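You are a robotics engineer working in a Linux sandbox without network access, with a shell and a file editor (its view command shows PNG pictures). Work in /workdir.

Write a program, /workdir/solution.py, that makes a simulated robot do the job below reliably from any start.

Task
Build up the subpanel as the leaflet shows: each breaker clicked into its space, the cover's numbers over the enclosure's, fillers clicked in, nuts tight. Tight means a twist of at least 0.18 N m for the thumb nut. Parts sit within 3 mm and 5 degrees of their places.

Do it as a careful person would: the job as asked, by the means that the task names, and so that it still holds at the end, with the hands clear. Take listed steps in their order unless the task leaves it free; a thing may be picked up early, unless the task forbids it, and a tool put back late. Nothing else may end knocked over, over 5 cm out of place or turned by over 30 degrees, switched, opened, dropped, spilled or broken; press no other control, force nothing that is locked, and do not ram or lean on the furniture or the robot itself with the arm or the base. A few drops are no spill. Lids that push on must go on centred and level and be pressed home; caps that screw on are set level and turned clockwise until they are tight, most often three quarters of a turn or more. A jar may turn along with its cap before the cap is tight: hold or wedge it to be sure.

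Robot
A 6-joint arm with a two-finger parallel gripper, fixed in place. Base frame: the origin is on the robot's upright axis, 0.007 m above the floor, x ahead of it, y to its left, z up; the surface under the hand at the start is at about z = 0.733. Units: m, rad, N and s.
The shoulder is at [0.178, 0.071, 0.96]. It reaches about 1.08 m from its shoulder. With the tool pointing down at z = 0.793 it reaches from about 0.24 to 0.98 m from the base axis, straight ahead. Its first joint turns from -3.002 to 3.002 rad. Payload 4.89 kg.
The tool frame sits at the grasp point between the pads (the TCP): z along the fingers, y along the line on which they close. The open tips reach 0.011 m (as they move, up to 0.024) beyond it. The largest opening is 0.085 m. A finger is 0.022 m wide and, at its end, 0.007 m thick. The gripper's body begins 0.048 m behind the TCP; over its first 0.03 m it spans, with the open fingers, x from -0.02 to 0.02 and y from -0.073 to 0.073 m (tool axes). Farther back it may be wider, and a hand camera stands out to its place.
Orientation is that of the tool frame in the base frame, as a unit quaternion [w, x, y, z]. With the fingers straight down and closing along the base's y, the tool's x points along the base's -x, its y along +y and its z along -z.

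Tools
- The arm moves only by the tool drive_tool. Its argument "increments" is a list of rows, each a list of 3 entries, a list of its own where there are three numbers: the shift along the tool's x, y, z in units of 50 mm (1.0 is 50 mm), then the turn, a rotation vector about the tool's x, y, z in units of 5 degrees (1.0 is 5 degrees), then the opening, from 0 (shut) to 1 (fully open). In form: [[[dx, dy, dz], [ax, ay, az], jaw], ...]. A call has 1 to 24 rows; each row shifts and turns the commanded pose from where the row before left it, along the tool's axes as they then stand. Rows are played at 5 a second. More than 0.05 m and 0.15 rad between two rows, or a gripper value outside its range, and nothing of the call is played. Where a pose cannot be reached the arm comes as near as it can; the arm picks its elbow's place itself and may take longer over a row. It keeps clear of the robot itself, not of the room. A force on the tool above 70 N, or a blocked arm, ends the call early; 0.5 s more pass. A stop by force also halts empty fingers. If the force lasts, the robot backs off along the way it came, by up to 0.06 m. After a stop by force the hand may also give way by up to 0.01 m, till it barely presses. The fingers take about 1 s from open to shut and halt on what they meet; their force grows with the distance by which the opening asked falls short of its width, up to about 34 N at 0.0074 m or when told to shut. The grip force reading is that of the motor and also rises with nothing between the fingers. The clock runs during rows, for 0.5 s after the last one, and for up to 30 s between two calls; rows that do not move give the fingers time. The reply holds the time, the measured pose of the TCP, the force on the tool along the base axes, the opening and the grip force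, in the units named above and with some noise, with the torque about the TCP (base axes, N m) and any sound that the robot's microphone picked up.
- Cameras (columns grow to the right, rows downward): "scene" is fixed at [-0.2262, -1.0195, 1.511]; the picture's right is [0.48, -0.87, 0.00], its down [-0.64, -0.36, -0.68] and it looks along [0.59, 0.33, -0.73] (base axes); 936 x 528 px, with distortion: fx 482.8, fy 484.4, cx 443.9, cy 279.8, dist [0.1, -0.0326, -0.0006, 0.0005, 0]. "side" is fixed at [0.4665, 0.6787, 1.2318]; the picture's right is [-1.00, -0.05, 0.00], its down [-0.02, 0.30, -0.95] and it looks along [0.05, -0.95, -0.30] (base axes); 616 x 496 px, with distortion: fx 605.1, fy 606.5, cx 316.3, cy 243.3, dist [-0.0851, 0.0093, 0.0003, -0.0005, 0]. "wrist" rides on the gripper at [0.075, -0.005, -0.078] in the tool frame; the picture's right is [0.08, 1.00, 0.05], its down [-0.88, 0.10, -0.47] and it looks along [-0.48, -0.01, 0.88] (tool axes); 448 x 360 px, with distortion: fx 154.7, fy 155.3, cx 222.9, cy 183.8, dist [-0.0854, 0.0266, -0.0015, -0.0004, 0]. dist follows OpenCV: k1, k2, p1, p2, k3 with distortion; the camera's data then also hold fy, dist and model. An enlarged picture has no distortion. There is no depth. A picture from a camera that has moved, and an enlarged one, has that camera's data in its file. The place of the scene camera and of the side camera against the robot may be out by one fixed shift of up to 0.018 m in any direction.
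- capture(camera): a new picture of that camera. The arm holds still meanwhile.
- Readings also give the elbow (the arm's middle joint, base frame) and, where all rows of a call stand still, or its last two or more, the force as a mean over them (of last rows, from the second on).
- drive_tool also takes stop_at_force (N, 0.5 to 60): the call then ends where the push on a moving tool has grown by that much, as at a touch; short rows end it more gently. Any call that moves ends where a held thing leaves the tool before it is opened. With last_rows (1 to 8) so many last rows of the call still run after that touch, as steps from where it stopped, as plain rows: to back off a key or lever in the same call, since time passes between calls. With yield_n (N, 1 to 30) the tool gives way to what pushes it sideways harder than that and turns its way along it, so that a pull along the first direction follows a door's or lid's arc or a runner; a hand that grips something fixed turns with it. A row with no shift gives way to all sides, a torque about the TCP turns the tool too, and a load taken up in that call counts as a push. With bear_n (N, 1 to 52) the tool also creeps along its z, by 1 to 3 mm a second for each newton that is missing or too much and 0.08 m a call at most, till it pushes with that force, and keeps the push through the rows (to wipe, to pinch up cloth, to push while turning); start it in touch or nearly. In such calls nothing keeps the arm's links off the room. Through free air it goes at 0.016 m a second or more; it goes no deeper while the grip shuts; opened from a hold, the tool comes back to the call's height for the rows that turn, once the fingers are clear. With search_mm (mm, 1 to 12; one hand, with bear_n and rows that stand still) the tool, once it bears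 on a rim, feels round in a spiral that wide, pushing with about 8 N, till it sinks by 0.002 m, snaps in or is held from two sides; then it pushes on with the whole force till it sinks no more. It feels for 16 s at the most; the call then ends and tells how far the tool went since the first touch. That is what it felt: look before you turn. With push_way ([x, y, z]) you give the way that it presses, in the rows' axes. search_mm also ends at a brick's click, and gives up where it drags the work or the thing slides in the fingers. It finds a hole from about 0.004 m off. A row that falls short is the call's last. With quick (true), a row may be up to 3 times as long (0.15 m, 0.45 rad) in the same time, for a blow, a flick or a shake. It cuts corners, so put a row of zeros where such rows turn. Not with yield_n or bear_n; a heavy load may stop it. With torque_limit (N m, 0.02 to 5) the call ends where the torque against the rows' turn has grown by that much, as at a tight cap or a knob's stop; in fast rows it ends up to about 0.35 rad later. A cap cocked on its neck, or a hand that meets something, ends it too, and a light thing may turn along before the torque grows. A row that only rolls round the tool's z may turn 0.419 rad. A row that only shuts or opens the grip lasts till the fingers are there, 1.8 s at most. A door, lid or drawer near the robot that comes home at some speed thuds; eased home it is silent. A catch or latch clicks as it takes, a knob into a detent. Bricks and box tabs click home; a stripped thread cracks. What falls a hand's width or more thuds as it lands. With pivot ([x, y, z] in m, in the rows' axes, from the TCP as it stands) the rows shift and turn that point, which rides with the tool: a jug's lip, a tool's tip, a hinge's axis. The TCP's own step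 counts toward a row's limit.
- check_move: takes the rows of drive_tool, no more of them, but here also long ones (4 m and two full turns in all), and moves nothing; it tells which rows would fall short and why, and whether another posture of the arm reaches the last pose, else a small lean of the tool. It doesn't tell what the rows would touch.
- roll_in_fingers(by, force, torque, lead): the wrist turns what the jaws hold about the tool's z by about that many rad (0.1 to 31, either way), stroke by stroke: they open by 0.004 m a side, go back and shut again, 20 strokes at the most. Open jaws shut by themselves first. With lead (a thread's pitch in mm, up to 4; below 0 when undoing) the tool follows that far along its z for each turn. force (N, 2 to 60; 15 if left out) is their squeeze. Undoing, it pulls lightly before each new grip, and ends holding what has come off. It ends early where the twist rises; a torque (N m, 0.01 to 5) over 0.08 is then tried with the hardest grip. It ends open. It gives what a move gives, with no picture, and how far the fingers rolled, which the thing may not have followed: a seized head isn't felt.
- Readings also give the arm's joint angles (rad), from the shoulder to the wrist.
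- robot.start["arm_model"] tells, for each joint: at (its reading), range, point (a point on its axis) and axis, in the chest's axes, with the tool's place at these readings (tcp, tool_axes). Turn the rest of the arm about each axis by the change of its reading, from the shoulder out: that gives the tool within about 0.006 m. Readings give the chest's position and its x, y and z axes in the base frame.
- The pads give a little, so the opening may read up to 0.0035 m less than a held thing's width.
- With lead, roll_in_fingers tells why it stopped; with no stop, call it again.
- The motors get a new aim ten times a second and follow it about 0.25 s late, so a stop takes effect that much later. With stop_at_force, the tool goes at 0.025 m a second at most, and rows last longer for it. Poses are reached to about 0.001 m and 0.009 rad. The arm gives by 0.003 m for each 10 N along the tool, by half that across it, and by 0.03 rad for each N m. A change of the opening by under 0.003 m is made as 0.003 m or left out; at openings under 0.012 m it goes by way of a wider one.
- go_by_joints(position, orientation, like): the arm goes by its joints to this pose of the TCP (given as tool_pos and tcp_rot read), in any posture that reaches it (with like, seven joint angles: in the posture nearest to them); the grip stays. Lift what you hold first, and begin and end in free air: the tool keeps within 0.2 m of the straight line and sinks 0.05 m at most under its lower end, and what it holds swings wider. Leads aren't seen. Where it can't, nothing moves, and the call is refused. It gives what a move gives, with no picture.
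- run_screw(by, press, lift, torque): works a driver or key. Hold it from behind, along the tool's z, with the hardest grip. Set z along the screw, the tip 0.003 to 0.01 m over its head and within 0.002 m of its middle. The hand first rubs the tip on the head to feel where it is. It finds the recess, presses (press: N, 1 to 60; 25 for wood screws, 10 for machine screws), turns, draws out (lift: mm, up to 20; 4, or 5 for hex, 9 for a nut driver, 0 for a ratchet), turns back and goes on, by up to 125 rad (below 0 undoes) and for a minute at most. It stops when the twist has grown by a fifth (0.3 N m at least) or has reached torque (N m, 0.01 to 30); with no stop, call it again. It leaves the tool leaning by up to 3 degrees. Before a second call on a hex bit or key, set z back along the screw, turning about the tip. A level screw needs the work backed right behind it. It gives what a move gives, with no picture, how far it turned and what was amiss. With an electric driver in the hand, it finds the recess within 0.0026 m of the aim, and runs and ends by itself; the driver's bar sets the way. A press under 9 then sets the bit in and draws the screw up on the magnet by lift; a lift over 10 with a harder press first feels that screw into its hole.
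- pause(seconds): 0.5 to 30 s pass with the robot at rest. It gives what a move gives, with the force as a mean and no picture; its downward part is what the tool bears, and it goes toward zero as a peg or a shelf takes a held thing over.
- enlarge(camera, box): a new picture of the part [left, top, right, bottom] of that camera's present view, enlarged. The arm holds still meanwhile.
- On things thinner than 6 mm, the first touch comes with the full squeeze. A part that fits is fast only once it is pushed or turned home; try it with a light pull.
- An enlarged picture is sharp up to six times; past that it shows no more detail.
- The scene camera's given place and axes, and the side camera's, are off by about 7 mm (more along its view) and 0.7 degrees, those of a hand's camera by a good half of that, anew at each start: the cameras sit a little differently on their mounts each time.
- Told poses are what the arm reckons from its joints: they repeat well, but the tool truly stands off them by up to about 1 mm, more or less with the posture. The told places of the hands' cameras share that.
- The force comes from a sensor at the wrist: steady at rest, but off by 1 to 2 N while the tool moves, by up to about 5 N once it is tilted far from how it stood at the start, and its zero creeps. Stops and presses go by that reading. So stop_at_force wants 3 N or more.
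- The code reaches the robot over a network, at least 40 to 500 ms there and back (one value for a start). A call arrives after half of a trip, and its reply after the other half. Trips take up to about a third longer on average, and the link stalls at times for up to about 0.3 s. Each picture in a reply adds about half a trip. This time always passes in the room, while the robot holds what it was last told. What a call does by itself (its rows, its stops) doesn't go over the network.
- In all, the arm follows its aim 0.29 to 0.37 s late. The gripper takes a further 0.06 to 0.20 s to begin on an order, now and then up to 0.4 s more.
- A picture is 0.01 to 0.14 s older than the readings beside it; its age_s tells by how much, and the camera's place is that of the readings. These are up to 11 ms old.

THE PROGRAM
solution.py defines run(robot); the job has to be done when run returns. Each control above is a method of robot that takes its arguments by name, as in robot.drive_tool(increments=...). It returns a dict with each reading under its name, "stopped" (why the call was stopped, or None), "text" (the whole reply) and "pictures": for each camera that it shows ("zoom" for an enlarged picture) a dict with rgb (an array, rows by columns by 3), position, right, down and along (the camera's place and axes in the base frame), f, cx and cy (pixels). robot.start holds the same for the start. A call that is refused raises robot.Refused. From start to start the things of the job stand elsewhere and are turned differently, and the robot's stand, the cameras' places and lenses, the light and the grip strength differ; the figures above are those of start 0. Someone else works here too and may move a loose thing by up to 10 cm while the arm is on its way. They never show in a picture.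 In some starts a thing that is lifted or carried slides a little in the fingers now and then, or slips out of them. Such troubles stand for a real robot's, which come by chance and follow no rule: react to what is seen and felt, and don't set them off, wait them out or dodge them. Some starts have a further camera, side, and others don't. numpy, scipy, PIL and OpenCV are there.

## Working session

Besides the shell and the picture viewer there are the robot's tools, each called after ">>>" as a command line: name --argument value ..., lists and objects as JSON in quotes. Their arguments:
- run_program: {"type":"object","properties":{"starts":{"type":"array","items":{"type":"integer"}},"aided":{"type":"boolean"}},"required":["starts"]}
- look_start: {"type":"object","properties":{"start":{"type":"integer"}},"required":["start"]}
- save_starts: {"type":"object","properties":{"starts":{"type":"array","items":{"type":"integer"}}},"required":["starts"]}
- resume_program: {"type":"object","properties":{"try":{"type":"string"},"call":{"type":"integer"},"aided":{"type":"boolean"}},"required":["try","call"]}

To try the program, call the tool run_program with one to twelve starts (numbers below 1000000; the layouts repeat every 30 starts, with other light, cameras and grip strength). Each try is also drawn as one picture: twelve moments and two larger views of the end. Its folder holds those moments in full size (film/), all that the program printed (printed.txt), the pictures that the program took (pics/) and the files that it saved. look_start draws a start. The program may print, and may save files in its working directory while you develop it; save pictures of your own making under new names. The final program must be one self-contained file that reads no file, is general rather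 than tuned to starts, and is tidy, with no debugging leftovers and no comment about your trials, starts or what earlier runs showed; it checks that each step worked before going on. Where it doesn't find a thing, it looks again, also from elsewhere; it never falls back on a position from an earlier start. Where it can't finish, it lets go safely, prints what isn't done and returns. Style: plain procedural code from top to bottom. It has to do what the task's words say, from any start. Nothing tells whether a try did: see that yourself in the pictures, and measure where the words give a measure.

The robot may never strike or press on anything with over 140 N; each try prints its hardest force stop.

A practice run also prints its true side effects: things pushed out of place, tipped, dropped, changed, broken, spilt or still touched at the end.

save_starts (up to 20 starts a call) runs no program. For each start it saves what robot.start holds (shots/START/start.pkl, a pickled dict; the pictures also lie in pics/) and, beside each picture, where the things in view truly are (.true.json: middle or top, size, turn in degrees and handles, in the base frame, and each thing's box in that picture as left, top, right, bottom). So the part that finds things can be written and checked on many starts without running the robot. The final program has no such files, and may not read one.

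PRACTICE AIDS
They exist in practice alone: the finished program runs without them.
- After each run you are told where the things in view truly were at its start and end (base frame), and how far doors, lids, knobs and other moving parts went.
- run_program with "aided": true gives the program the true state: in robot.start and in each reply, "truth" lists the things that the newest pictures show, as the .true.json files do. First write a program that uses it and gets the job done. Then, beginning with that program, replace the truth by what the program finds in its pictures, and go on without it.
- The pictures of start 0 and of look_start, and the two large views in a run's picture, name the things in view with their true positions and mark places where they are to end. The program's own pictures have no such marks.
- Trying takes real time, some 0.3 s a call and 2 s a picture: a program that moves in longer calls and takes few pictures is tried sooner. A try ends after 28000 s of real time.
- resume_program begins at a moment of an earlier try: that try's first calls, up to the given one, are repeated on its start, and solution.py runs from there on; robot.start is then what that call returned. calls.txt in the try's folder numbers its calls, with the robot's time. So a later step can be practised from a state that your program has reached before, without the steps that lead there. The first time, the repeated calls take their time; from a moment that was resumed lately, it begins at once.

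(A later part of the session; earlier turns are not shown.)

```bash
cd /workdir && cat src/50_find.py src/52_scene.py
```

```text
# ---------------------------------------------------------------- finding things

SMALL = ["green", "red", "blue", "yellow", "nut", "filler"]
ROUGH = (0.015, 0.015, 0.003, 0, 0, 0.08, 0.03)


def the(cell, kind):
    return next(thing for thing in cell["things"] if thing["kind"] == kind)


def bearing_of(cell, place):
    return heading(place - cell["arm"]["base"])


def survey(cell, bearings, distance=0.78, side=1):
    """Pictures of the table from high above, at these bearings from the robot."""
    views = []
    cell["gap"] = OPEN
    for bearing in bearings:
        below = shift([*cell["arm"]["base"][:2], cell["table"]]) @ turn(bearing * Z)
        place = apply(below, [distance, 0.05 * side, 0.36])
        travel(cell, within_reach(cell["arm"], hand_pose(place, bearing + side * np.pi / 2, -15 * DEG)))
        views.append(look(cell, apply(below, corners([box((0.38, 1.15), 0.3, 0)]))))
    return views


def survey_table(cell, variant=0):
    """Two rows of pictures over the work; each variant takes them from other places."""
    bearings = bearing_of(cell, the(cell, "enclosure")["pose"][:3, 3]) + np.arange(-28, 53, 16) * DEG
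    side, inward = SIDES[1 - variant % 2], 0.05 * (variant // 2 % 3)
    return (survey(cell, bearings[:0:-1] - 8 * DEG, 0.55 + inward, side) + survey(cell, bearings, 0.8 - inward, side))


def tints_at(views, points):
    return tint_of(np.vstack([sample(view["colours"], project(view, points)[None])[0][in_sight(view, points)]
                              for view in views]))


def set_size(cell, unit):
    shapes = make_shapes(unit)
    cell.update(unit=unit, shapes=shapes, marks=make_marks(unit), grips=make_grips(unit),
                stances={kind: stances(shapes[kind]["boxes"]) for kind in SMALL})


def find_large(cell, views, kind, middle):
    """Add the enclosure, the cover or the leaflet to the known things, with a rough pose and size."""
    stance = turn(60 * DEG * X) if kind == "leaflet" else np.eye(4)
    poses = spread_out(grid(middle, 0.6, 0.03), np.arange(0, 360, 12) * DEG, [stance])
    pose, score = search(views, cell["marks"][kind], poses, ROUGH)
    if score < 0.5:
        raise RuntimeError(f"the {kind} was not found")
    cell["things"].append(dict(kind=kind, pose=pose, fitted=kind == "enclosure"))


def first_look(cell, variant):
    """Learn the table's tint and find the enclosure, round the place at which the scene camera is aimed."""
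    scene = camera_pose(cell["robot"].start["pictures"]["scene"])
    middle = apply(scene, (cell["table"] - scene[2, 3]) / scene[2, 2] * Z)
    views = survey(cell, bearing_of(cell, middle) + np.array([-1, 0, 1]) * (14 + 7 * variant) * DEG, 0.74, SIDES[1 - variant % 2])
    tints = tints_at(views, grid(middle, 0.3, 0.01))
    cell["wood"] = np.median(tints[tints[:, 2] > np.percentile(tints[:, 2], 35)], axis=0)
    cell["grey"] = cell["wood"] - [0, 0.12, 0.32]
    for view in views:
        sort_tints(view, cell["wood"], cell["grey"])
    find_large(cell, views, "enclosure", middle)


def circle_enclosure(cell):
    """Pictures of the enclosure from all round."""
    pose, views = the(cell, "enclosure")["pose"], []
    bearing, room, hand = bearing_of(cell, pose[:3, 3]), obstacles(cell, cell["things"]), hand_balls(cell, OPEN) + [0, 0, 0, 0.02]
    for aside, height, facing, lean in ((0.15, 0.19, 90, -30), (-0.08, 0.19, 90, -30), (-0.1, 0.21, 90, 15), (0, 0.2, 0, 0),
                                        (0, 0.24, 0, -25), (0.1, 0.21, -90, 15), (0.08, 0.19, -90, -30), (-0.15, 0.19, -90, -30)):
        place = pose[:3, 3] + aside * level(bearing + np.pi / 2) + height * Z
        tools = [within_reach(cell["arm"], hand_pose(place + rise * Z, bearing + facing * DEG, lean * DEG)) for rise in (0, 0.06, 0.12)]
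        travel(cell, next((tool for tool in tools if is_free(cell, room, [tool], hand)), tools[-1]))
        views.append(look(cell, apply(pose, corners([box(0.2, 0.1, (0.05, 0.07))]))))
    return views


def calibrate(cell, near, far):
    """Fit the camera's mounting, the table's height and the parts' size to the outlines of enclosure and cover."""
    enclosure, cover, views = the(cell, "enclosure"), the(cell, "cover"), near + far
    size, floor = norm(enclosure["pose"][:3, 0]), enclosure["pose"][2, 3]
    rough = [shift([*thing["pose"][:2, 3], floor]) @ turn(heading(thing["pose"][:3, 0]) * Z) for thing in (enclosure, cover)]

    def poses(numbers):
        return [shift(numbers[6] * Z) @ slid(pose, step) for pose, step in zip(rough, numbers[8:14].reshape(2, 3))]

    def arrange(numbers):
        scaled, correction = poses(numbers) @ np.diag([size + numbers[7]] * 3 + [1]), nudge(numbers[:6])
        moved = [{**view, "pose": shift(error) @ view["told"] @ correction} for view, error in zip(views, numbers[14:].reshape(-1, 3))]
        return ([(view, cell["shapes"]["enclosure"], scaled[0]) for view in moved]
                + [(view, cell["shapes"]["cover"], scaled[1]) for view in moved[len(near):]])

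    spreads = [0.004] * 3 + [0.008] * 3 + [0.01, 0.02] + [0.01, 0.01, 0.03] * 2 + [0.4 * MM] * 3 * len(views)
    numbers, share = fit_edges(arrange, spreads, (16, 16, 12, 12, 9, 9, 6, 6, 4, 4, 3, 3, 2, 2, 1.2, 0.8))
    if share < 0.65:
        raise RuntimeError("the camera could not be calibrated on the enclosure")
    enclosure["pose"], cover["pose"] = poses(numbers)
    cell.update(correction=nudge(numbers[:6]), table=floor + numbers[6])
    for view in views:
        view["pose"] = view["told"] @ cell["correction"]
    mounts = np.array([inv(view["tool"]) @ view["pose"] for view in views])
    cell["mount"] = make_pose(Rotation.from_matrix(mounts[:, :3, :3]).mean().as_matrix(), mounts[:, :3, 3].mean(0))
    set_size(cell, cell["unit"] * (size + numbers[7]))


def right_way_round(cell, views, feature, pose):
    """The pose or its half turn, whichever puts a feature where the views show it, and how clearly so."""
    poses = np.array([pose, pose @ turn(np.pi * Z)])
    scores = likeness(views, cell["marks"][feature], poses)
    return poses[scores.argmax()], np.ptp(scores)


def likely_poses(cell, views, kind, floor):
    """Resting poses of a part that would account for the patches of its tint."""
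    own = cell["marks"][kind][cell["marks"][kind][:, 8] == 0]
    middle = (own[:, :3].min(0) + own[:, :3].max(0)) / 2
    turned = spread_out([0 * Z], np.arange(0, 360, 15) * DEG, cell["stances"][kind])
    offsets = turned[:, :3, :3] @ middle + turned[:, :3, 3]
    poses = [np.zeros((0, 4, 4))]
    for view in views:
        pixels = np.indices(view["depth"].shape).transpose(1, 2, 0)[..., ::-1]
        depth = (on_level(view, pixels, floor + offsets[:, 2].max()) - view["pose"][:3, 3]) @ view["pose"][:3, 2]
        patches = (view["tints"][int(own[0, 6])] > 0.5) & (depth < view["depth"])
        _, _, stats, centres = cv2.connectedComponentsWithStats(patches.astype(np.uint8))
        distances = norm(on_level(view, centres, floor) - view["pose"][:3, 3], axis=1)
        sizes = np.sqrt(stats[:, 4]) * distances / view["f"]
        for centre in centres[(sizes > 8 * MM) & (sizes < 75 * MM) & (distances < 0.8)]:
            poses.append(turned.copy())
            poses[-1][:, :3, 3] += on_level(view, centre, floor + offsets[:, 2:]) - offsets
    return np.concatenate(poses)


def best_match(cell, views, kind, poses, spreads=(0.004, 0.004, 0, 0, 0, 0.12, 0)):
    if not len(poses):
        return None, 0.0
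    return search(views, cell["marks"][kind], poses, spreads, bounds(cell["shapes"][kind]["boxes"]).mean(0))


def find_parts(cell, views, wanted):
    """Add to the known things as many of the wanted small parts as the views show."""
    for kinds, allowance in ((POLES, 0), (("nut", "filler"), 1)):
        views = [screened(view, solids_of(cell, cell["things"]), allowance) for view in views]
        for kind in sorted((kind for kind in wanted if kind in kinds), key=SMALL.index):
            pose, score = best_match(cell, views, kind, likely_poses(cell, views, kind, cell["table"]))
            if score > 0.42:
                cell["things"].append(dict(kind=kind, pose=pose, score=score))
                views = [screened(view, solids_of(cell, cell["things"][-1:]), 0.06) for view in views]


def read_leaflet(cell, variant):
    """What goes into each space, from the leaflet's drawing from above: a list of kinds and their places (mm)."""
    drawing = the(cell, "leaflet")["pose"] @ shift(np.array(PLAN) * MM) @ np.diag([PLAN_SCALE * MM] * 3 + [1])
    facing = heading(-drawing[:3, 2])
    place = drawing[:3, 3] - (0.12 + 0.04 * variant) * level(facing) + 0.24 * Z
    travel(cell, within_reach(cell["arm"], hand_pose(place, facing)))
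    view = look(cell, apply(drawing, corners([box(260, 160, 0)])))
    xs, ys = np.meshgrid(np.arange(-250, 251, 2), np.arange(-150, 151, 2))
    template, found = np.pad(np.zeros((81, 181), np.float32), 6, constant_values=1), []
    for size in np.arange(0.85, 1.15, 0.015):
        flat = sample(view["colours"], project(view, apply(drawing, size * np.dstack([xs, ys, 0 * xs]))))
        _, score, _, (left, top) = cv2.minMaxLoc(cv2.matchTemplate(flat.min(2), template, cv2.TM_CCOEFF_NORMED))
        found.append((score, tint_of(flat[top + 6:top + 87, left + 6:left + 187])))
    score, plate = max(found, key=lambda entry: entry[0])
    row = []
    for column in (90 + space_x(np.arange(SPACES)) / 2).round().astype(int):
        light, first, second = np.median(plate[40:49, column - 4:column + 5], (0, 1)) - np.median(plate, (0, 1))
        colour = min(HUES, key=lambda name: abs(wrap(np.arctan2(second, first) - HUES[name] * DEG)))
        row.append("filler" if light > 0.15 and np.hypot(first, second) < 0.3 else colour)
    plan, index = [], 0
    while index < SPACES:
        kind, poles = row[index], POLES.get(row[index], 1)
        if score < 0.5 or row[index:index + poles] != [kind] * poles:
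            raise RuntimeError("the leaflet could not be read")
        plan.append((kind, space_x(index + (poles - 1) / 2)))
        index += poles
    return plan


def list_jobs(plan, unit):
    """The steps in their order; each part has a seat in the frame of what it goes onto."""
    steps = ([(kind, "enclosure", (x, 0, PAN)) for kind, x in plan if kind in POLES] + [("cover", "enclosure", (0, 0, RIM))]
             + [(kind, "cover", (x, 0, SHEET - 5.2)) for kind, x in plan if kind == "filler"]
             + [("nut", "enclosure", (x, y, RIM + SHEET)) for x, y in STUDS])
    return [dict(kind=kind, onto=onto, seat=shift(np.array(place) * unit)) for kind, onto, place in steps]


def take_stock(cell, variant):
    """Calibrate the camera, read the leaflet and find all the parts."""
    cell["things"] = [dict(kind="camera", pose=camera_pose(picture))
                      for name, picture in cell["robot"].start["pictures"].items() if name != "wrist"]
    first_look(cell, variant)
    enclosure, far = the(cell, "enclosure"), survey_table(cell, variant)
    for kind in ("cover", "leaflet"):
        find_large(cell, far[-6:], kind, enclosure["pose"][:3, 3])
    near = circle_enclosure(cell)
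    calibrate(cell, near, far)
    cell["wood"] = np.median(tints_at([screened(view, solids_of(cell, cell["things"])) for view in far],
                                      grid(enclosure["pose"][:3, 3], 0.26, 0.01)), axis=0)
    flanges = [(168 * side, y, RIM) for side in SIDES for y in range(-40, 41, 5)]
    cell["grey"] = np.median(tints_at(far, apply(enclosure["pose"], np.array(flanges) * cell["unit"])), axis=0)
    for view in near + far:
        sort_tints(view, cell["wood"], cell["grey"])
    enclosure["pose"], certainty = right_way_round(cell, near, "stabs", enclosure["pose"])
    if certainty < 0.08:
        raise RuntimeError("it is not clear which way round the enclosure lies")
    cell["jobs"] = list_jobs(read_leaflet(cell, variant), cell["unit"])
    find_parts(cell, far, [job["kind"] for job in cell["jobs"] if job["kind"] in SMALL])
    feet = np.vstack([apply(pose, corners(boxes)) for pose, boxes in solids_of(cell, cell["things"])])
    cell["ground"] = cv2.convexHull(feet[feet[:, 2] < cell["table"] + 5 * MM, :2].astype(np.float32))


# ---------------------------------------------------------------- measuring from close by

def fit_on_level(views, shape, pose, reaches):
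    """A pose after fitting the outline by level moves, and the share of the outline that was seen."""
    spreads = np.array([1, 1, 1 / abs(shape["boxes"]).max()]) * reaches[0] * MM
    numbers, share = fit_edges(lambda step: [(view, shape, slid(pose, step)) for view in views], spreads, reaches)
    return slid(pose, numbers), share


def measure_part(cell, thing):
    """Measure a loose part from where the hand is."""
    kind, known = thing["kind"], thing["pose"]
    outer = bounds(cell["shapes"][kind]["boxes"], 0.018)
    views = [screened(look(cell, apply(known, outer)), solids_of(cell, others(cell, thing)))]
    trials = [known[None]]
    if kind in SMALL:
        poses = likely_poses(cell, views, kind, cell["table"])
        poses = poses[norm(poses[:, :2, :3] @ outer.mean(0) + poses[:, :2, 3] - apply(known, outer.mean(0))[:2], axis=1) < 0.06]
        trials = [poses[poses[:, 2, :3] @ stance[2, :3] > 0.999] for stance in cell["stances"][kind]]
    found = []
    for start in [known] + [best_match(cell, views, kind, poses)[0] for poses in trials if len(poses)]:
        pose, share = fit_on_level(views, cell["shapes"][kind], start, (9, 6, 4, 2.5, 1.5, 0.8))
        score = likeness(views, cell["marks"][kind], pose[None])[0]
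        found.append((share * score, share, score, pose))
    _, share, score, pose = max(found, key=lambda entry: entry[0])
    if share < 0.45 or score < 0.35:
        raise RuntimeError("it is not where it was seen before")
    thing["pose"] = right_way_round(cell, views, "toggle", pose)[0] if kind in POLES else pose


def move_panel(cell, change):
    for thing in cell["things"]:
        if thing.get("fitted"):
            thing["pose"] = change @ thing["pose"]


def measure_panel(cell, views, kind, reaches):
    """Update the place of the whole panel from the outline of the enclosure or of the fitted cover."""
    thing = the(cell, kind)
    views = [screened(view, solids_of(cell, others(cell, thing))) for view in views]
    pose, share = fit_on_level(views, cell["shapes"][kind], thing["pose"], reaches)
    if share < 0.45:
        raise RuntimeError(f"the {kind} is not where it was seen before")
    move_panel(cell, pose @ inv(thing["pose"]))


def view_panel(cell):
    """A picture of the whole panel from above its middle."""
    pose = the(cell, "enclosure")["pose"]
    room, hand = obstacles(cell, cell["things"]), hand_balls(cell, cell["gap"])
    facings = sorted(heading(pose[:3, 1]) + np.array([0, np.pi]), key=lambda angle: level(angle) @ cell["aim"][:3, 0])
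    tools = [hand_pose(pose[:3, 3] + height * Z + 0.04 * level(facing), facing, -22 * DEG)
             for height in (0.2, 0.27, 0.34) for facing in facings]
    tools = [within_reach(cell["arm"], tool) for tool in tools]
    travel(cell, next((tool for tool in tools if is_free(cell, room, [tool], hand)), tools[-1]))
    return look(cell, apply(pose, bounds(cell["shapes"]["enclosure"]["boxes"], 0.01)))


def measure_held(cell):
    """Measure how the part lies in the fingers, and return the picture."""
    held, tool = cell["held"], cell["tool"]
    shape, before = cell["shapes"][held["kind"]], held["in hand"]
    view = look(cell, apply(tool @ before, bounds(shape["boxes"], 0.015)))
    pads = shift((tip_reach(cell["reading"]["finger_gap"]) - 6 * MM) * Z)

    def in_hand(step):
        return pads @ nudge(step) @ inv(pads) @ before

    spreads = (2 * MM, 0.3 * MM, 1 * MM, 0.01, 0.04, 0.01)
    numbers, share = fit_edges(lambda step: [(view, shape, tool @ in_hand(step))], spreads, (6, 4, 2.5, 1.5, 0.8))
    if share < 0.4:
        raise RuntimeError("it has slipped in the fingers")
    held["in hand"] = in_hand(numbers)
    return view
```

```bash
cd /workdir && cat src/60_plan.py src/65_handle.py src/70_fit.py src/90_run.py
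```

```text
# ---------------------------------------------------------------- choosing grips and resting places

def seat_of(cell, job):
    return the(cell, job["onto"])["pose"] @ job["seat"]


def opening(grip):
    return min(grip["width"] + 0.016, OPEN)


def backed_off(cell, tool):
    """The pose from which the fingers go straight in to a grip."""
    return tool @ shift(-np.clip((cell["table"] + HOVER + 0.02 - tool[2, 3]) / -tool[2, 2], 0.06, 0.1) * Z)


def comes_from_above(pose, grip):
    axes = (pose @ grip["spin"] @ grip["pose"])[2, :3]
    return axes[2] < -0.48 and abs(axes[1]) < 0.2


def can_grip(cell, room, pose, grip):
    """Whether the fingers can go in to a part with this grip, close, and lift it."""
    tool = pose @ grip["spin"] @ grip["pose"]
    if not comes_from_above(pose, grip) or spare_reach(cell["arm"], shift(0.03 * Z) @ tool) < 3 * MM:
        return False
    return (is_free(cell, room, np.linspace(tool, backed_off(cell, tool), 4), hand_balls(cell, opening(grip)))
            and is_free(cell, room, [tool], hand_balls(cell, grip["width"] + 2.1 * MARGIN)))


def seating(cell, job, grip):
    """The part's pose in its seat, of those that look alike, that the hand can best give it with this grip."""
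    room, seat = obstacles(cell, cell["things"]), seat_of(cell, job)
    spins = [other for other in cell["grips"][job["kind"]] if grip["final"] and np.array_equal(other["pose"], grip["pose"])]
    spins.sort(key=lambda other: abs(posture_of(cell["arm"], seat @ other["spin"] @ other["pose"])[5]))
    return next((other["spin"] for other in spins if can_grip(cell, room, seat, other)), None)


def on_ground(cell, points, inset):
    return all(cv2.pointPolygonTest(cell["ground"], (float(x), float(y)), True) > inset for x, y in points[:, :2])


def resting_place(cell, thing, grips, finals):
    """A grip, and a pose on the table in which the part is nearer to being fitted than it is now."""
    kind, pose, room = thing["kind"], thing["pose"], obstacles(cell, others(cell, thing))
    boxes, all_stances = cell["shapes"][kind]["boxes"], cell["stances"][kind]
    middle = np.r_[apply(pose, bounds(boxes).mean(0))[:2], cell["table"]]
    radius = norm(np.ptp(bounds(boxes), axis=0)) / 2
    spots = [spot for spot in grid(middle, 0.5, 0.03) if on_ground(cell, spot[None], 0.03)
             and norm((spot - cell["arm"]["base"])[:2]) < 0.87 and clearance(room, np.r_[spot + 0.01 * Z, radius][None]) > 0]
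    for stance in all_stances:
        if stance[2, 2] < pose[2, 2] - 0.01:
            break
        onward = [grip for grip in cell["grips"][kind] if comes_from_above(stance, grip)
                  and any(better[2, 2] > stance[2, 2] + 0.01 and comes_from_above(better, grip) for better in all_stances)]
        usable = [grip for grip in grips if comes_from_above(stance, grip)]
        usable.sort(key=lambda grip: round(max((p @ grip["spin"] @ grip["pose"])[2, 2] for p in (pose, stance)), 2))
        for spot, grip in itertools.product(spots[:5] + spots[5:125:5], usable[:6]):
            for target in sorted(spread_out([spot], np.arange(0, 360, 30) * DEG, [stance]), key=lambda p: norm(turn_between(pose, p))):
                if can_grip(cell, room, target, grip) and any(can_grip(cell, room, target, after) for after in onward or finals):
                    return grip, target
    return None


def sliding_place(cell, thing, grips, is_good):
    """A grip, and the nearest good pose to which the cover, alone or with the whole panel, can be slid."""
    pose, boxes = thing["pose"], cell["shapes"]["cover"]["boxes"]
    still = [other for other in others(cell, thing) if not (other.get("fitted") and thing.get("fitted"))]
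    room, steps = obstacles(cell, still), itertools.product(grid(0 * Z, 0.2, 0.015), np.array([0, 10, -10, 20, -20]) * DEG)
    steps = sorted((np.r_[way[:2], angle] for way, angle in steps), key=lambda step: norm(step * [1, 1, 0.2]))
    for barriers in (still, [other for other in still if other["kind"] not in SMALL]):
        barrier = obstacles(cell, barriers)
        for step in steps:
            target = slid(pose, step)
            if not (on_ground(cell, target[None, :3, 3], 0.06) and is_good(target)):
                continue
            swept = [lattice(boxes, slid(pose, share * step)) * [1, 1, 0, 0] + [0, 0, cell["table"] + 5 * MM, 0]
                     for share in np.linspace(1, 0, 6, endpoint=False)]
            if all(clearance(barrier, balls) > MARGIN for balls in swept):
                for grip in grips:
                    if can_grip(cell, room, target, grip):
                        return grip, target
    return None


def possible_grips(cell, thing):
    room = obstacles(cell, cell["things"], thing)
    return [grip for grip in cell["grips"][thing["kind"]] if can_grip(cell, room, thing["pose"], grip)]


def plan_move(cell, thing, job):
    """A grip for the part, and the pose to move it to first, or None if that grip takes it to its seat."""
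    grips = possible_grips(cell, thing)
    finals = [grip for grip in cell["grips"][thing["kind"]] if grip["final"] and seating(cell, job, grip) is not None]
    direct = [grip for grip in grips if any(grip is final for final in finals)]
    if direct:
        tools = [thing["pose"] @ grip["spin"] @ grip["pose"] for grip in direct]
        rolls = [posture_of(cell["arm"], tool)[5] - posture_of(cell["arm"], cell["aim"])[5] for tool in tools]
        return direct[np.argmin([1000 * tool[2, 2] + abs(roll) for tool, roll in zip(tools, rolls)])], None
    if thing["kind"] != "cover":
        return resting_place(cell, thing, grips, finals)
    room = obstacles(cell, others(cell, thing))
    outward = shift(0.01 * level(bearing_of(cell, thing["pose"][:3, 3])))
    return sliding_place(cell, thing, grips, lambda pose: any(can_grip(cell, room, outward @ pose, grip) for grip in finals))


# ---------------------------------------------------------------- taking and putting down

def is_holding(cell, grip):
    return -5 * MM < cell["reading"]["finger_gap"] - grip["width"] < 2.5 * MM and cell["reading"]["finger_gap"] > 1.5 * MM


def close_on(cell, thing, grip):
    """Go in to a part from the backed-off pose, and close the fingers on it."""
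    tool = thing["pose"] @ grip["spin"] @ grip["pose"]
    if drive(cell, [tool], step=0.004, stop_at_force=7)["stopped"]:
        raise RuntimeError("the fingers met something on their way to it")
    settle(cell, tool)
    set_gap(cell, 0)
    if not is_holding(cell, grip):
        raise RuntimeError("the fingers missed it")


def pick_up(cell, thing, grip):
    close_on(cell, thing, grip)
    cell["things"] = others(cell, thing)
    cell["held"] = {"kind": thing["kind"], "grip": grip, "in hand": inv(grip["pose"]), "from": thing["pose"]}
    if drive(cell, [shift(0.03 * Z) @ cell["aim"]], step=0.012)["stopped"] or not is_holding(cell, grip):
        raise RuntimeError("it slipped out of the fingers")


def let_go(cell):
    """Open the fingers a little and draw them back."""
    cell["held"], cell["aim"] = None, cell["aim"]
    set_gap(cell, cell["reading"]["finger_gap"] + 0.016)
    drive(cell, [cell["aim"] @ shift(-0.03 * Z)], step=0.01)
    drive(cell, [within_reach(cell["arm"], cell["aim"] @ shift(-0.03 * Z))])


def touch_down(cell, tool, beyond):
    """Lower the hand gently toward a pose, and a little beyond; return how far above it the touch came."""
    for height, step in ((0.02, 0.004), (-beyond, 0.0015)):
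        if cell["aim"][2, 3] > tool[2, 3] + height and drive(cell, [shift(height * Z) @ tool], step=step, stop_at_force=5)["stopped"]:
            break
    if not is_holding(cell, cell["held"]["grip"]):
        raise RuntimeError("it slipped out of the fingers")
    return cell["tool"][2, 3] - tool[2, 3]


def put_down(cell, pose):
    """Set the held part on the table, and return it as a known thing."""
    held = cell["held"]
    tool = pose @ held["grip"]["spin"] @ held["grip"]["pose"]
    travel(cell, shift(0.03 * Z) @ tool)
    touch_down(cell, tool, 4 * MM)
    let_go(cell)
    cell["things"].append(dict(kind=held["kind"], pose=pose))
    return cell["things"][-1]


def slide(cell, thing, grip, pose):
    """Slide the cover by a handle, with the whole panel if it is fitted."""
    close_on(cell, thing, grip)
    change = pose @ inv(thing["pose"])
    stopped = drive(cell, [change @ cell["aim"]], step=0.005, swing=0.03, stop_at_force=45)["stopped"]
    drive(cell, [cell["tool"]])
    let_go(cell)
    if stopped:
        raise RuntimeError("it would not slide")
    if thing.get("fitted"):
        move_panel(cell, change)
    thing["pose"] = pose


def hover_for(cell, thing, grip):
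    """Bring the open hand before a part; return whether it had to go far for that."""
    goal, before = backed_off(cell, thing["pose"] @ grip["spin"] @ grip["pose"]), cell["aim"]
    cell["gap"] = opening(grip)
    travel(cell, goal)
    return norm(goal[:3, 3] - before[:3, 3]) > 0.025 or norm(turn_between(before, goal)) > 0.35


def fetch(cell, job):
    """Get a part for a job into the hand, after standing it up or moving it into reach where that is needed."""
    for _ in range(6):
        choice = [thing for thing in cell["things"] if thing["kind"] == job["kind"] and not thing.get("fitted")]
        choice.sort(key=lambda thing: norm(thing["pose"][:3, 3] - cell["aim"][:3, 3]) - thing["pose"][2, 2])
        thing, plan = next(((thing, plan) for thing in choice for plan in [plan_move(cell, thing, job)] if plan), (None, None))
        for count in range(4):
            if not plan:
                raise RuntimeError("no way to grip it was found" if choice else "it was not found")
            if not hover_for(cell, thing, plan[0]) and count or count == 3:
                break
            measure_part(cell, thing)
            plan = plan_move(cell, thing, job)
        grip, target = plan
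        if target is None:
            return pick_up(cell, thing, grip)
        if thing["kind"] == "cover":
            slide(cell, thing, grip, target)
        else:
            pick_up(cell, thing, grip)
            put_down(cell, target)
    raise RuntimeError("it would not stay upright")


# ---------------------------------------------------------------- fitting

def bring_over_seat(cell, job):
    """Carry the held part over its seat, measure both, and return the tool's pose with the part home."""
    held = cell["held"]
    spin = seating(cell, job, held["grip"])
    seat = seat_of(cell, job)
    rise = max(cell["table"] + HOVER - seat[2, 3], 0.03)
    travel(cell, within_reach(cell["arm"], shift(rise * Z) @ seat @ spin @ held["grip"]["pose"]))
    views = [measure_held(cell), look(cell, apply(seat, corners([box(0.2, 0.12, 0)])))]
    hidden = [(cell["tool"] @ held["in hand"], cell["shapes"][held["kind"]]["boxes"])]
    measure_panel(cell, [screened(view, hidden) for view in views], job["onto"], (4, 2.5, 1.5, 0.8))
    return seat_of(cell, job) @ spin @ inv(held["in hand"])


def press_home(cell, limit):
    """Press down in small steps until the part clicks, then ease off."""
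    for _ in range(20):
        if cell["clicked"] or cell["reading"]["contact_force"][2] > limit:
            break
        drive(cell, [shift(-2 * MM * Z) @ cell["aim"]])
    drive(cell, [shift((cell["tool"][2, 3] - cell["aim"][2, 3]) * Z) @ cell["aim"]], step=0.005)
    return cell["clicked"]


def set_in(cell, job, home):
    """Lower the held part into its seat, feeling round for it where it lands on a rim."""
    kind = job["kind"]
    clear, entered = {"cover": (22, 7), "filler": (9, 3.5), "nut": (20, 10)}.get(kind, (17, 6))
    aside = 3 * MM * seat_of(cell, job)[:3, 0] * (kind in POLES)
    drive(cell, [within_reach(cell["arm"], shift(aside + (cell["aim"][2, 3] - home[2, 3]) * Z) @ home)])
    if drive(cell, [shift(aside + clear * MM * Z) @ home], step=0.004, stop_at_force=6)["stopped"]:
        raise RuntimeError("it met something above its seat")
    cell["clicked"] = False
    for offset in grid(0 * Z, 3.5 * MM, 1.5 * MM):
        tool = shift(offset + aside / 8) @ home
        settle(cell, shift(clear * MM * Z) @ tool)
        if touch_down(cell, tool, 3 * MM) < entered * MM:
            if kind in ("cover", "nut") or press_home(cell, 58):
                return tool
        drive(cell, [shift(clear * MM * Z) @ tool], step=0.006)
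    raise RuntimeError("it would not go into its seat")


def free_rolls(cell, home):
    """The longest run of wrist angles through which the hand can turn about a stud."""
    room, hand, now = obstacles(cell, [the(cell, "leaflet")]), hand_balls(cell, 0.04) + [0, 0, 0, 0.002], posture_of(cell["arm"], home)[5]
    runs = itertools.groupby(np.linspace(-2.8, 2.8, 29), lambda roll: is_free(cell, room, [home @ turn((roll - now) * Z)], hand))
    return np.array(max((list(run) for free, run in runs if free), key=len)) - now


def tighten(cell, home):
    """Run the nut down its stud stroke by stroke, until it holds against a twist well over the one asked."""
    rolls, gap, turned, twist = free_rolls(cell, home), opening(cell["held"]["grip"]), 0.0, 0.0
    cell["held"] = None
    while twist < 0.33 and turned < 75:
        set_gap(cell, gap)
        start = shift((2 * MM + max(4 * MM - turned * LEAD, 0)) * Z) @ home
        drive(cell, swing_path(cell["arm"], cell["aim"], start @ turn(rolls[0] * Z)))
        idle = cell["reading"]
        set_gap(cell, 0)
        push = np.subtract(cell["reading"]["contact_force"], idle["contact_force"]) * [1, 1, 0]
        home, start = (shift(np.clip(push * 0.12, -1.5, 1.5) * MM) @ pose for pose in (home, start))
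        angle = rolls[0]
        while twist < 0.33 and angle < rolls[-1] - 0.15:
            angles = np.arange(angle, rolls[-1], 0.06 if twist > 0.15 else 0.12)[1:2 if twist > 0.15 else 25]
            reply = drive(cell, [start @ nudge([0, 0, MM + (a - rolls[0]) * LEAD, 0, 0, a]) for a in angles], torque_limit=0.22)
            twist = reply["ft_torque"][2] - idle["ft_torque"][2]
            angle = max(angles[0], rolls[0] + reply["joint angles"][6] - idle["joint angles"][6]) if reply["stopped"] else angles[-1]
        turned += angle - rolls[0]
    drive(cell, [cell["tool"]])
    if twist < 0.2 or turned < 15:
        raise RuntimeError("it would not run down and tighten")


def pull_into_reach(cell):
    """Slide the panel toward the robot until the hand can stand upright over every free stud."""
    cover, grip = the(cell, "cover"), cell["grips"]["nut"][0]
    seats = [inv(cover["pose"]) @ seat_of(cell, job) for job in cell["jobs"]]

    def is_good(pose):
        places = [apply(pose @ seat, grip["pose"][:3, 3]) + 0.03 * Z for seat in seats]
        return all(spare_reach(cell["arm"], hand_pose(place, bearing_of(cell, place))) > 0.015 for place in places)

    plan = sliding_place(cell, cover, possible_grips(cell, cover), is_good)
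    if not plan:
        raise RuntimeError("its stud is out of reach")
    hover_for(cell, cover, plan[0])
    slide(cell, cover, *plan)
    measure_panel(cell, [view_panel(cell)], "cover", (16, 12, 8, 4, 2, 1))


def do_job(cell, job):
    kind = job["kind"]
    if kind == "nut" and seating(cell, job, cell["grips"]["nut"][0]) is None:
        pull_into_reach(cell)
    fetch(cell, job)
    home = set_in(cell, job, bring_over_seat(cell, job))
    if kind == "nut":
        tighten(cell, home)
    let_go(cell)
    cell["things"].append(dict(kind=kind, pose=seat_of(cell, job), fitted=True))
    cell["jobs"].pop(0)
    measure_panel(cell, [view_panel(cell)], "enclosure" if kind in POLES else "cover", (8, 5, 3, 1.5, 0.8))


# ---------------------------------------------------------------- the job

def set_up(robot):
    """All that the program knows, in one dictionary."""
    cell = dict(robot=robot, arm=measure_arm(robot.start), correction=np.eye(4), gap=OPEN, table=0.74,
                things=[], jobs=None, held=None, clicked=False)
    take_reading(cell, robot.start)
    cell["aim"] = cell["tool"]
    cell["mount"] = inv(cell["tool"]) @ camera_pose(robot.start["pictures"]["wrist"])
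    set_size(cell, MM)
    return cell


def empty_hand(cell):
    """Put back whatever the hand holds, and raise it."""
    held = cell["held"]
    if held and is_holding(cell, held["grip"]):
        drive(cell, [within_reach(cell["arm"], shift(max(cell["table"] + 0.18 - cell["aim"][2, 3], 0) * Z) @ cell["aim"])], step=0.01)
        put_down(cell, held["from"])
    else:
        let_go(cell)
    drive(cell, [within_reach(cell["arm"], shift(max(cell["table"] + 0.16 - cell["aim"][2, 3], 0) * Z) @ cell["aim"])])


def look_again(cell, variant):
    """Find all loose things anew."""
    views = survey_table(cell, variant)
    cell["things"] = [thing for thing in cell["things"] if thing.get("fitted") or thing["kind"] not in SMALL]
    find_parts(cell, views, [job["kind"] for job in cell["jobs"] if job["kind"] in SMALL])


def run(robot):
    cell, failures = set_up(robot), 0
    while cell["jobs"] != [] and failures < 3:
        try:
            if cell["jobs"] is None:
                take_stock(cell, failures)
            else:
                if failures:
                    empty_hand(cell)
                    look_again(cell, failures - 1)
                do_job(cell, cell["jobs"][0])
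            failures = 0
        except (RuntimeError, robot.Refused) as trouble:
            failures += 1
            print(f"Trouble with the {cell['jobs'][0]['kind'] if cell['jobs'] else 'survey'}: {trouble}")
    print("Not done:", [job["kind"] for job in cell["jobs"] or []])
```

```bash
cd /workdir && cat dev/trace.py v/ed.py v/core.py v/mp.py
```

```text
# ---- development tracing
import pickle,builtins,sys,traceback,time as _t
np.set_printoptions(precision=1,suppress=True,linewidth=200)
LOG=[];CELL={};FRAMES=[]
def log(*a):
    c=CELL.get('c')
    with open('log.txt','a') as f: builtins.print('%5.0f'%(c['reading']['time_s'] if c else 0),*a,file=f)
def print(*a): log('PRINT',*a);builtins.print(*[str(x)[:110] for x in a])
def snap(cell): return {k:([dict(t) for t in v] if k=='things' else dict(v) if k=='held' and v else list(v) if k=='jobs' and v else v) for k,v in cell.items() if k not in('robot','shapes','marks','grips','stances','reading')}
_mv=make_view
def make_view(cell,picture):
    f=sys._getframe(2);tag=f.f_code.co_name
    p=dict(picture);p['rgb']=cv2.imencode('.png',p['rgb'])[1]
    LOG.append(dict(picture=p,gap=cell['reading']['finger_gap'],tag=tag,state=snap(cell),truth=CELL.get('truth')))
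    v=_mv(cell,picture);v['n']=len(LOG)-1;return v
class Spy:
    def __init__(s,r): s.r=r;s.n=0
    def __getattr__(s,k):
        a=getattr(s.r,k)
        if k in('start','Refused'): return a
        def call(**o):
            r=a(**o);s.n+=1
            if r.get('truth'): CELL['truth']=r['truth']
            if r.get('heard') or (r.get('stopped') and not('stop_at_force' in o or 'torque_limit' in o)): log('  call',s.n,'heard',r.get('heard'),'stopped',r.get('stopped'))
            if 'tool_pos' in r:
                with open('moves.txt','a') as f: builtins.print(s.n,'%.0f'%r['time_s'],sys._getframe(2).f_code.co_name,np.array(r['tool_pos'])*1e3,'F',np.array(r['contact_force']),'T',np.array(r['ft_torque'])*100,'gap %.1f'%(r['finger_gap']*1e3),(r['stopped'] or '')[:40],r.get('heard') or '',file=f)
            return r
        return call
_su=set_up
def set_up(robot):
    CELL['c']=_su(robot);return CELL['c']
def P(p): return '%s h%.1f up%s'%(p[:3,3]*1e3,heading(p[:3,1])/DEG-90,p[2,:3]) if p is not None else None
def D(a,b): return '%s %s'%((inv(a)@b)[:3,3]*1e3,turn_between(a,b)/DEG)
def G(g): return 'w%.0f z%s'%(g['width']*1e3,g['pose'][:3,2])
SHOW=dict(
 find_large=lambda l:(l['kind'],'%.2f'%l['score']),
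 calibrate=lambda l:('%.2f'%l['share'],l['numbers'][:3]*1e3,'unit %.4f table %.4f'%(l['cell']['unit']*1e3,l['cell']['table']),P(l['enclosure']['pose'])),
 read_leaflet=lambda l:('%.2f'%l['score'],''.join(k[0] for k in l['row'])),
 find_parts=lambda l:['%s%.2f'%(t['kind'][0],t['score']) for t in l['cell']['things'] if 'score' in t],
 right_way_round=lambda l:(l['feature'],l['scores']*100),
 measure_part=lambda l:(l['kind'],'sh %.2f sc %.2f'%(l['share'],l['score']),D(l['known'],l['pose'])),
 measure_panel=lambda l:(l['kind'],'sh %.2f'%l['share'],P(l['pose'])),
 measure_held=lambda l:('sh %.2f'%l['share'],l['numbers'][:3]*1e3,l['numbers'][3:]/DEG),
 close_on=lambda l:(l['thing']['kind'],P(l['thing']['pose']),G(l['grip']),'gap %.1f'%(l['cell']['reading']['finger_gap']*1e3)),
 touch_down=lambda l:('%.1f'%((l['cell']['tool'][2,3]-l['tool'][2,3])*1e3),np.array(l['cell']['reading']['contact_force'])),
 press_home=lambda l:(l['cell']['clicked'],l['_']),
 put_down=lambda l:(P(l['pose']),),slide=lambda l:(P(l['pose']),),
 tighten=lambda l:('turned %.1f twist %.2f'%(l['turned'],l['twist']),),
 do_job=lambda l:(l['kind'],'left',len(l['cell']['jobs']),'=========='))
def _tracer(frame,event,arg):
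    if frame.f_code.co_name not in SHOW: return None
    frame.f_trace_lines=False
    def local(fr,ev,a):
        if ev=='return':
            try: o=SHOW[fr.f_code.co_name](fr.f_locals)
            except Exception as e: o=('?',repr(e))
            log(fr.f_code.co_name,'v%d c%d'%(len(LOG)-1,CELL['c']['robot'].n),*o)
        return local
    return local
_run=run
def run(robot):
    sys.settrace(_tracer)
    try: _run(Spy(robot))
    except Exception: log(traceback.format_exc());builtins.print('CRASH',traceback.format_exc()[-150:])
    sys.settrace(None)
    pickle.dump(dict(log=LOG,start=dict(robot.start),end=snap(CELL['c'])),open('views.pkl','wb'))
def sub(f,a,b):
    s=open('/workdir/src/'+f).read();assert a in s,(f,a);open('/workdir/src/'+f,'w').write(s.replace(a,b))
def cut(f,a,b,new):
    s=open('/workdir/src/'+f).read();i=s.index(a);j=s.index(b,i) if b else len(s);open('/workdir/src/'+f,'w').write(s[:i]+new+s[j:])
def fn(name,new):
    import glob,re
    for f in glob.glob('/workdir/src/*.py'):
        s=open(f).read();m=re.search(r'^def %s\(.*?(?=\n\n\n|\n\Z)'%name,s,re.S|re.M)
        if m:
            open(f,'w').write(s[:m.start()]+new.strip('\n')+s[m.end():] if new else s[:m.start()-3]+s[m.end():]);return
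    raise KeyError(name)
import glob
exec(''.join(open(f).read() for f in sorted(glob.glob('/workdir/src/[0-9]*.py'))))
import pickle
from util import mont,bgr
def mk(v):
    rgb=v['rgb']
    return dict(rgb=rgb,tone=cv2.GaussianBlur((rgb.astype(np.float32)/255)**.7,(0,0),.7),pose=make_pose(np.c_[v['right'],v['down'],v['along']],v['position']),f=v['f'],centre=np.array([v['cx'],v['cy']])-.5,screens=[])
def draw(view,items,sc=2,g=.6,im=None,col=(0,255,0)):
    if im is None: im=cv2.resize(bgr(view,g),None,fx=sc,fy=sc,interpolation=cv2.INTER_CUBIC)
    for shape,pose in items:
        eye=apply(inv(pose),view['pose'][:3,3])
        P=outline(shape,eye,max(norm(eye),.08)/view['f']*4)[0];P=apply(pose,P);P=P[in_sight(view,P)]
        for u in project(view,P): cv2.circle(im,tuple((((u+.5)*sc-.5)*16).astype(int)),12,col,-1,cv2.LINE_AA,4)
    return im
np.set_printoptions(precision=2,suppress=True,linewidth=200)
class R: pass
def tr(st,name): return [t for t in st if name in t['name']]
def tpose(t): return shift([*t['centre'][:2],t['foot_top_z'][0]])@turn(t['yaw']*DEG*Z)
def load(path):
    import truth,re
    d=pickle.load(open(path+'/views.pkl','rb'));r=R();r.start=d['start'];cell=set_up(r);views=[]
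    for l in d['log']:
        cell['reading']={'finger_gap':l['gap']};v=make_view(cell,l['picture']);v['rgb']=l['picture']['rgb'];v['tag']=l['tag'];v['tool']=l['tool'];views.append(v)
    return cell,views,truth.things(int(re.findall(r'start(\d+)',path)[0])%30)
RUNS=sorted(glob.glob('/workdir/runs/00[78]_*'))
PAL=np.array([[60,90,130],[0,0,0],[255,255,255],[90,90,90],[0,0,0],[0,0,255],[255,80,0],[0,255,255],[0,255,0]])
def tintim(v): return np.clip(np.tensordot(v['tints'],PAL,(0,0)),0,255).astype(np.uint8)
def true_refs(views,T):
    S=[v for v in views if v['tag']=='survey'];E=tpose(tr(T,'encl')[0]);z=E[2,3];u=tr(T,'encl')[0]['size'][0]/360
    def feat(P): return tint_of(np.vstack([sample(v['colours'],project(v,P)[None])[0][in_sight(v,P)] for v in S]))
    g=np.random.default_rng(0)
    C=np.array([t['centre'] for t in T]);P=C[g.integers(len(C),size=3000)]+g.normal(0,.06,(3000,3));P[:,2]=z
    return np.median(feat(P),0),np.median(feat(apply(E,np.array([[s*168,y,62] for s in SIDES for y in range(-40,40,5)])*u)),0)
def calibrated(p):
    r=pickle.load(open('/workdir/v/cal1.pkl','rb'))[p];cell,views,T=load(p);n=r['n']
    cell['correction']=nudge(n[:6]);cell['mount']=cell['mount']@cell['correction'];cell['unit']=norm(r['E'][:3,0])*MM;cell['table']=r['E'][2,3]
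    cell['wood'],cell['grey']=true_refs(views,T)
    for v in views: v['pose']=v['told']@cell['correction'];sort_tints(v,cell['wood'],cell['grey'])
    for k in 'EC': cell[k]=shift(r[k][:3,3])@turn(heading(r[k][:3,0])*Z)
    cell['shapes']=make_shapes(cell['unit']);cell['marks']=make_marks(cell['unit'])
    return cell,views,T
from scipy.optimize import least_squares
import functools
@functools.lru_cache(4)
def rec(run): return pickle.load(open(glob.glob('/workdir/runs/%s/views.pkl'%run)[0],'rb'))
@functools.lru_cache(8)
def sized(u):
    c={};set_size(c,u);return c
def at(run,n,state=None):
    """cell and view for picture n"""
    d=rec(run);l=d['log'][n];r=R();r.start=d['start']
    st=l['state'] if state is None else d['end'] if state=='end' else d['log'][state]['state']
    cell={**st,**sized(st['unit']),'robot':r,'reading':{'finger_gap':l['gap']},'tool':l['state']['tool']}
    cell['things']=[dict(t) for t in cell['things']]
    p=dict(l['picture']);p['rgb']=cv2.imdecode(p['rgb'],1);v=make_view(cell,p);v['rgb']=p['rgb'];v['tag']=l['tag'];v['truth']=l['truth'];v['n']=n
    return cell,v
def tags(run,tag): return [i for i,l in enumerate(rec(run)['log']) if l['tag']==tag]
def items(cell): return [(cell['shapes'][t['kind']],t['pose']) for t in cell['things'] if t['kind']!='camera']
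def lab(im,s): cv2.putText(im,str(s),(3,14),0,.5,(0,255,255),1);return im
import sys
def runs(pats): return [r.split('/')[-1] for a in pats for r in sorted(glob.glob('/workdir/runs/'+a)) if glob.glob(r+'/views.pkl')]
def spy(name,call):
    """locals of function name at return"""
    out={}
    def t(f,e,a):
        if f.f_code.co_name!=name:return
        f.f_trace_lines=False
        def loc(fr,ev,a):
            if ev=='return': out.update(fr.f_locals)
            return loc
        return loc
    sys.settrace(t)
    try: out['ret']=call()
    except RuntimeError as e: out['err']=str(e)
    finally: sys.settrace(None)
    return out
def target(cell,v):
    L=[t for t in cell['things'] if t['kind'] in cell['grips'] and not t.get('fitted')]
    return min(L,key=lambda t:norm(project(v,apply(t['pose'],bounds(cell['shapes'][t['kind']]['boxes']).mean(0)))-[224,180]))
from core import *
import core,time
ims=[]
for run in runs(sys.argv[1:]):
    o=[];t0=time.time()
    for n in tags(run,'measure_part'):
        cell,v=at(run,n);core.look=lambda *a:v;t=target(cell,v)
        l=spy('measure_part',lambda:measure_part(cell,t))
        o.append('%s%d/%d'%(t['kind'][0],l['share']*100,l['score']*100))
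        if l['share']<.62 or l['score']<.45: ims.append(lab(draw(v,[(cell['shapes'][t['kind']],l['pose'])],1),'%s %d %s'%(run,n,o[-1])))
    print(run,'%.1fs'%((time.time()-t0)/max(len(o),1)),*o)
if ims: mont(ims[:15],5,sc=.6)
```

View /workdir/start0/pics/000_scene.png

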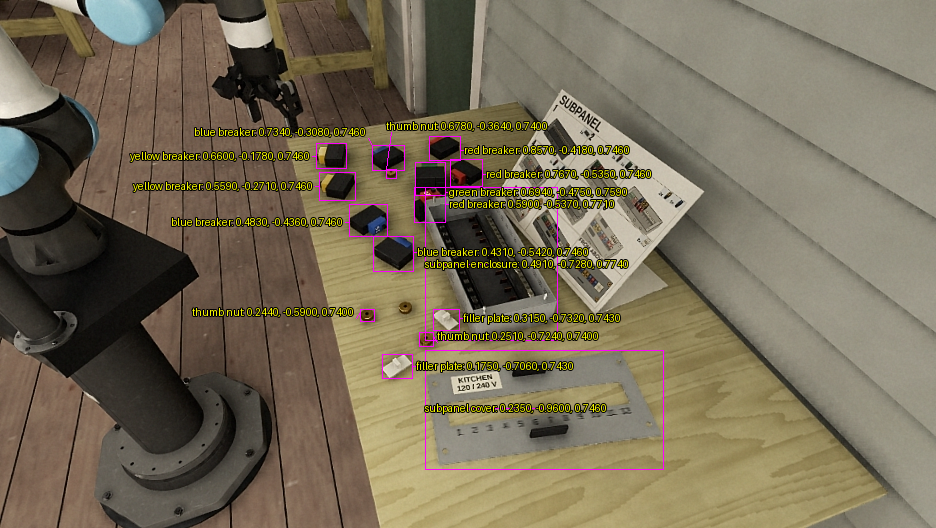

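```bash
cd /workdir/v && export OMP_NUM_THREADS=1 && cat util.py; ls ../runs | tail -30 | tr '\n' ' '; ls ../pics | head; ls ../runs/00[1-6]*/pics | head -50 | tr '\n' ' '; ls *.png *.jpg
```

```text
import numpy as np,cv2,pickle
from scipy.spatial.transform import Rotation as Rot
def bgr(v,g=1): return np.ascontiguousarray((255*(v['rgb'][...,::-1]/255.)**g).astype(np.uint8))
def mont(ims,cols,out='/workdir/v/a.jpg',sc=1):
    ims=[cv2.resize(i,None,fx=sc,fy=sc,interpolation=cv2.INTER_CUBIC if sc>1 else cv2.INTER_AREA) for i in ims]
    ims=[i if i.ndim==3 else cv2.cvtColor(i,cv2.COLOR_GRAY2BGR) for i in ims]
    H=max(i.shape[0] for i in ims);W=max(i.shape[1] for i in ims)
    M=np.zeros((-(-len(ims)//cols)*H,cols*W,3),np.uint8)
    for k,i in enumerate(ims): M[k//cols*H:k//cols*H+i.shape[0],k%cols*W:k%cols*W+i.shape[1]]=i
    cv2.imwrite(out,M)
def mkview(v,x=np.zeros(6)):
    C=np.c_[v['right'],v['down'],v['along']]
    return dict(rgb=v['rgb'],at=v['position']+C@x[:3],axes=C@Rot.from_rotvec(x[3:6]).as_matrix(),f=v['f'],c=np.array([v['cx'],v['cy']])-.5)
def pr(v,P):
    q=(P-v['at'])@v['axes'];return v['f']*q[...,:2]/q[...,2:]+v['c']
def rect(v,o,ex,ey,xr,yr,ppm,s=1,g=.6,grid=10):
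    """plane picture, nominal mm"""
    X,Y=np.meshgrid(np.arange(xr[0],xr[1],1/ppm),np.arange(yr[1],yr[0],-1/ppm))
    u=pr(v,o+(X[...,None]*ex+Y[...,None]*ey)*s/1000).astype(np.float32)
    im=cv2.remap(bgr(v,g),u[...,0],u[...,1],cv2.INTER_CUBIC)
    for x in range(-(-xr[0]//grid)*grid,xr[1],grid):
        cv2.putText(im,str(x),(int((x-xr[0])*ppm)-8,10),0,.35,(0,255,255),1)
        for y in range(-(-yr[0]//grid)*grid,yr[1],grid):
            cv2.drawMarker(im,(int(round((x-xr[0])*ppm)),int(round((yr[1]-y)*ppm))),(0,255,0),0,4,1)
    for y in range(-(-yr[0]//grid)*grid,yr[1],grid): cv2.putText(im,str(y),(0,int((yr[1]-y)*ppm)+4),0,.35,(0,255,255),1)
    return im
003_start0 004_start0 005_start4 006_start4 007_start0 007_start1 008_start10 008_start12 008_start13 008_start17 008_start2 008_start20 008_start21 008_start22 008_start6 008_start7 009_start6 010_start6 011_start6 012_start6 013_start6 014_start6 015_start0 015_start3 015_start4 016_start3 016_start4 ../runs/003_start0/pics: 000_scene.json 000_scene.png 000_side.json 000_side.png 000_wrist.json 000_wrist.png 001_zoom.json 001_zoom.png 003_wrist.json 003_wrist.png 004_zoom.json 004_zoom.png 005_zoom.json 005_zoom.png 007_wrist.json 007_wrist.png 008_zoom.json 008_zoom.png  ../runs/004_start0/pics: 000_scene.json 000_scene.png 000_side.json 000_side.png 000_wrist.json 000_wrist.png 001_zoom.json 001_zoom.png 002_zoom.json 002_zoom.png 003_zoom.json 003_zoom.png 004_zoom.json 004_zoom.png 005_zoom.json 005_zoom.png 006_zoom.json 006_zoom.png 007_zoom.json 007_zoom.png 008_zoom.json 008_zoom.png 009_zoom.json 009_zoom.png 010_zoom.json 010_zoom.png 011_zoom.json 011_zoom.png 012_zoom.json a.jpg
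b.jpg
m0.jpg
m1.jpg
m2.jpg
m3.jpg
m4.jpgls: cannot access '*.png': No such file or directory
```

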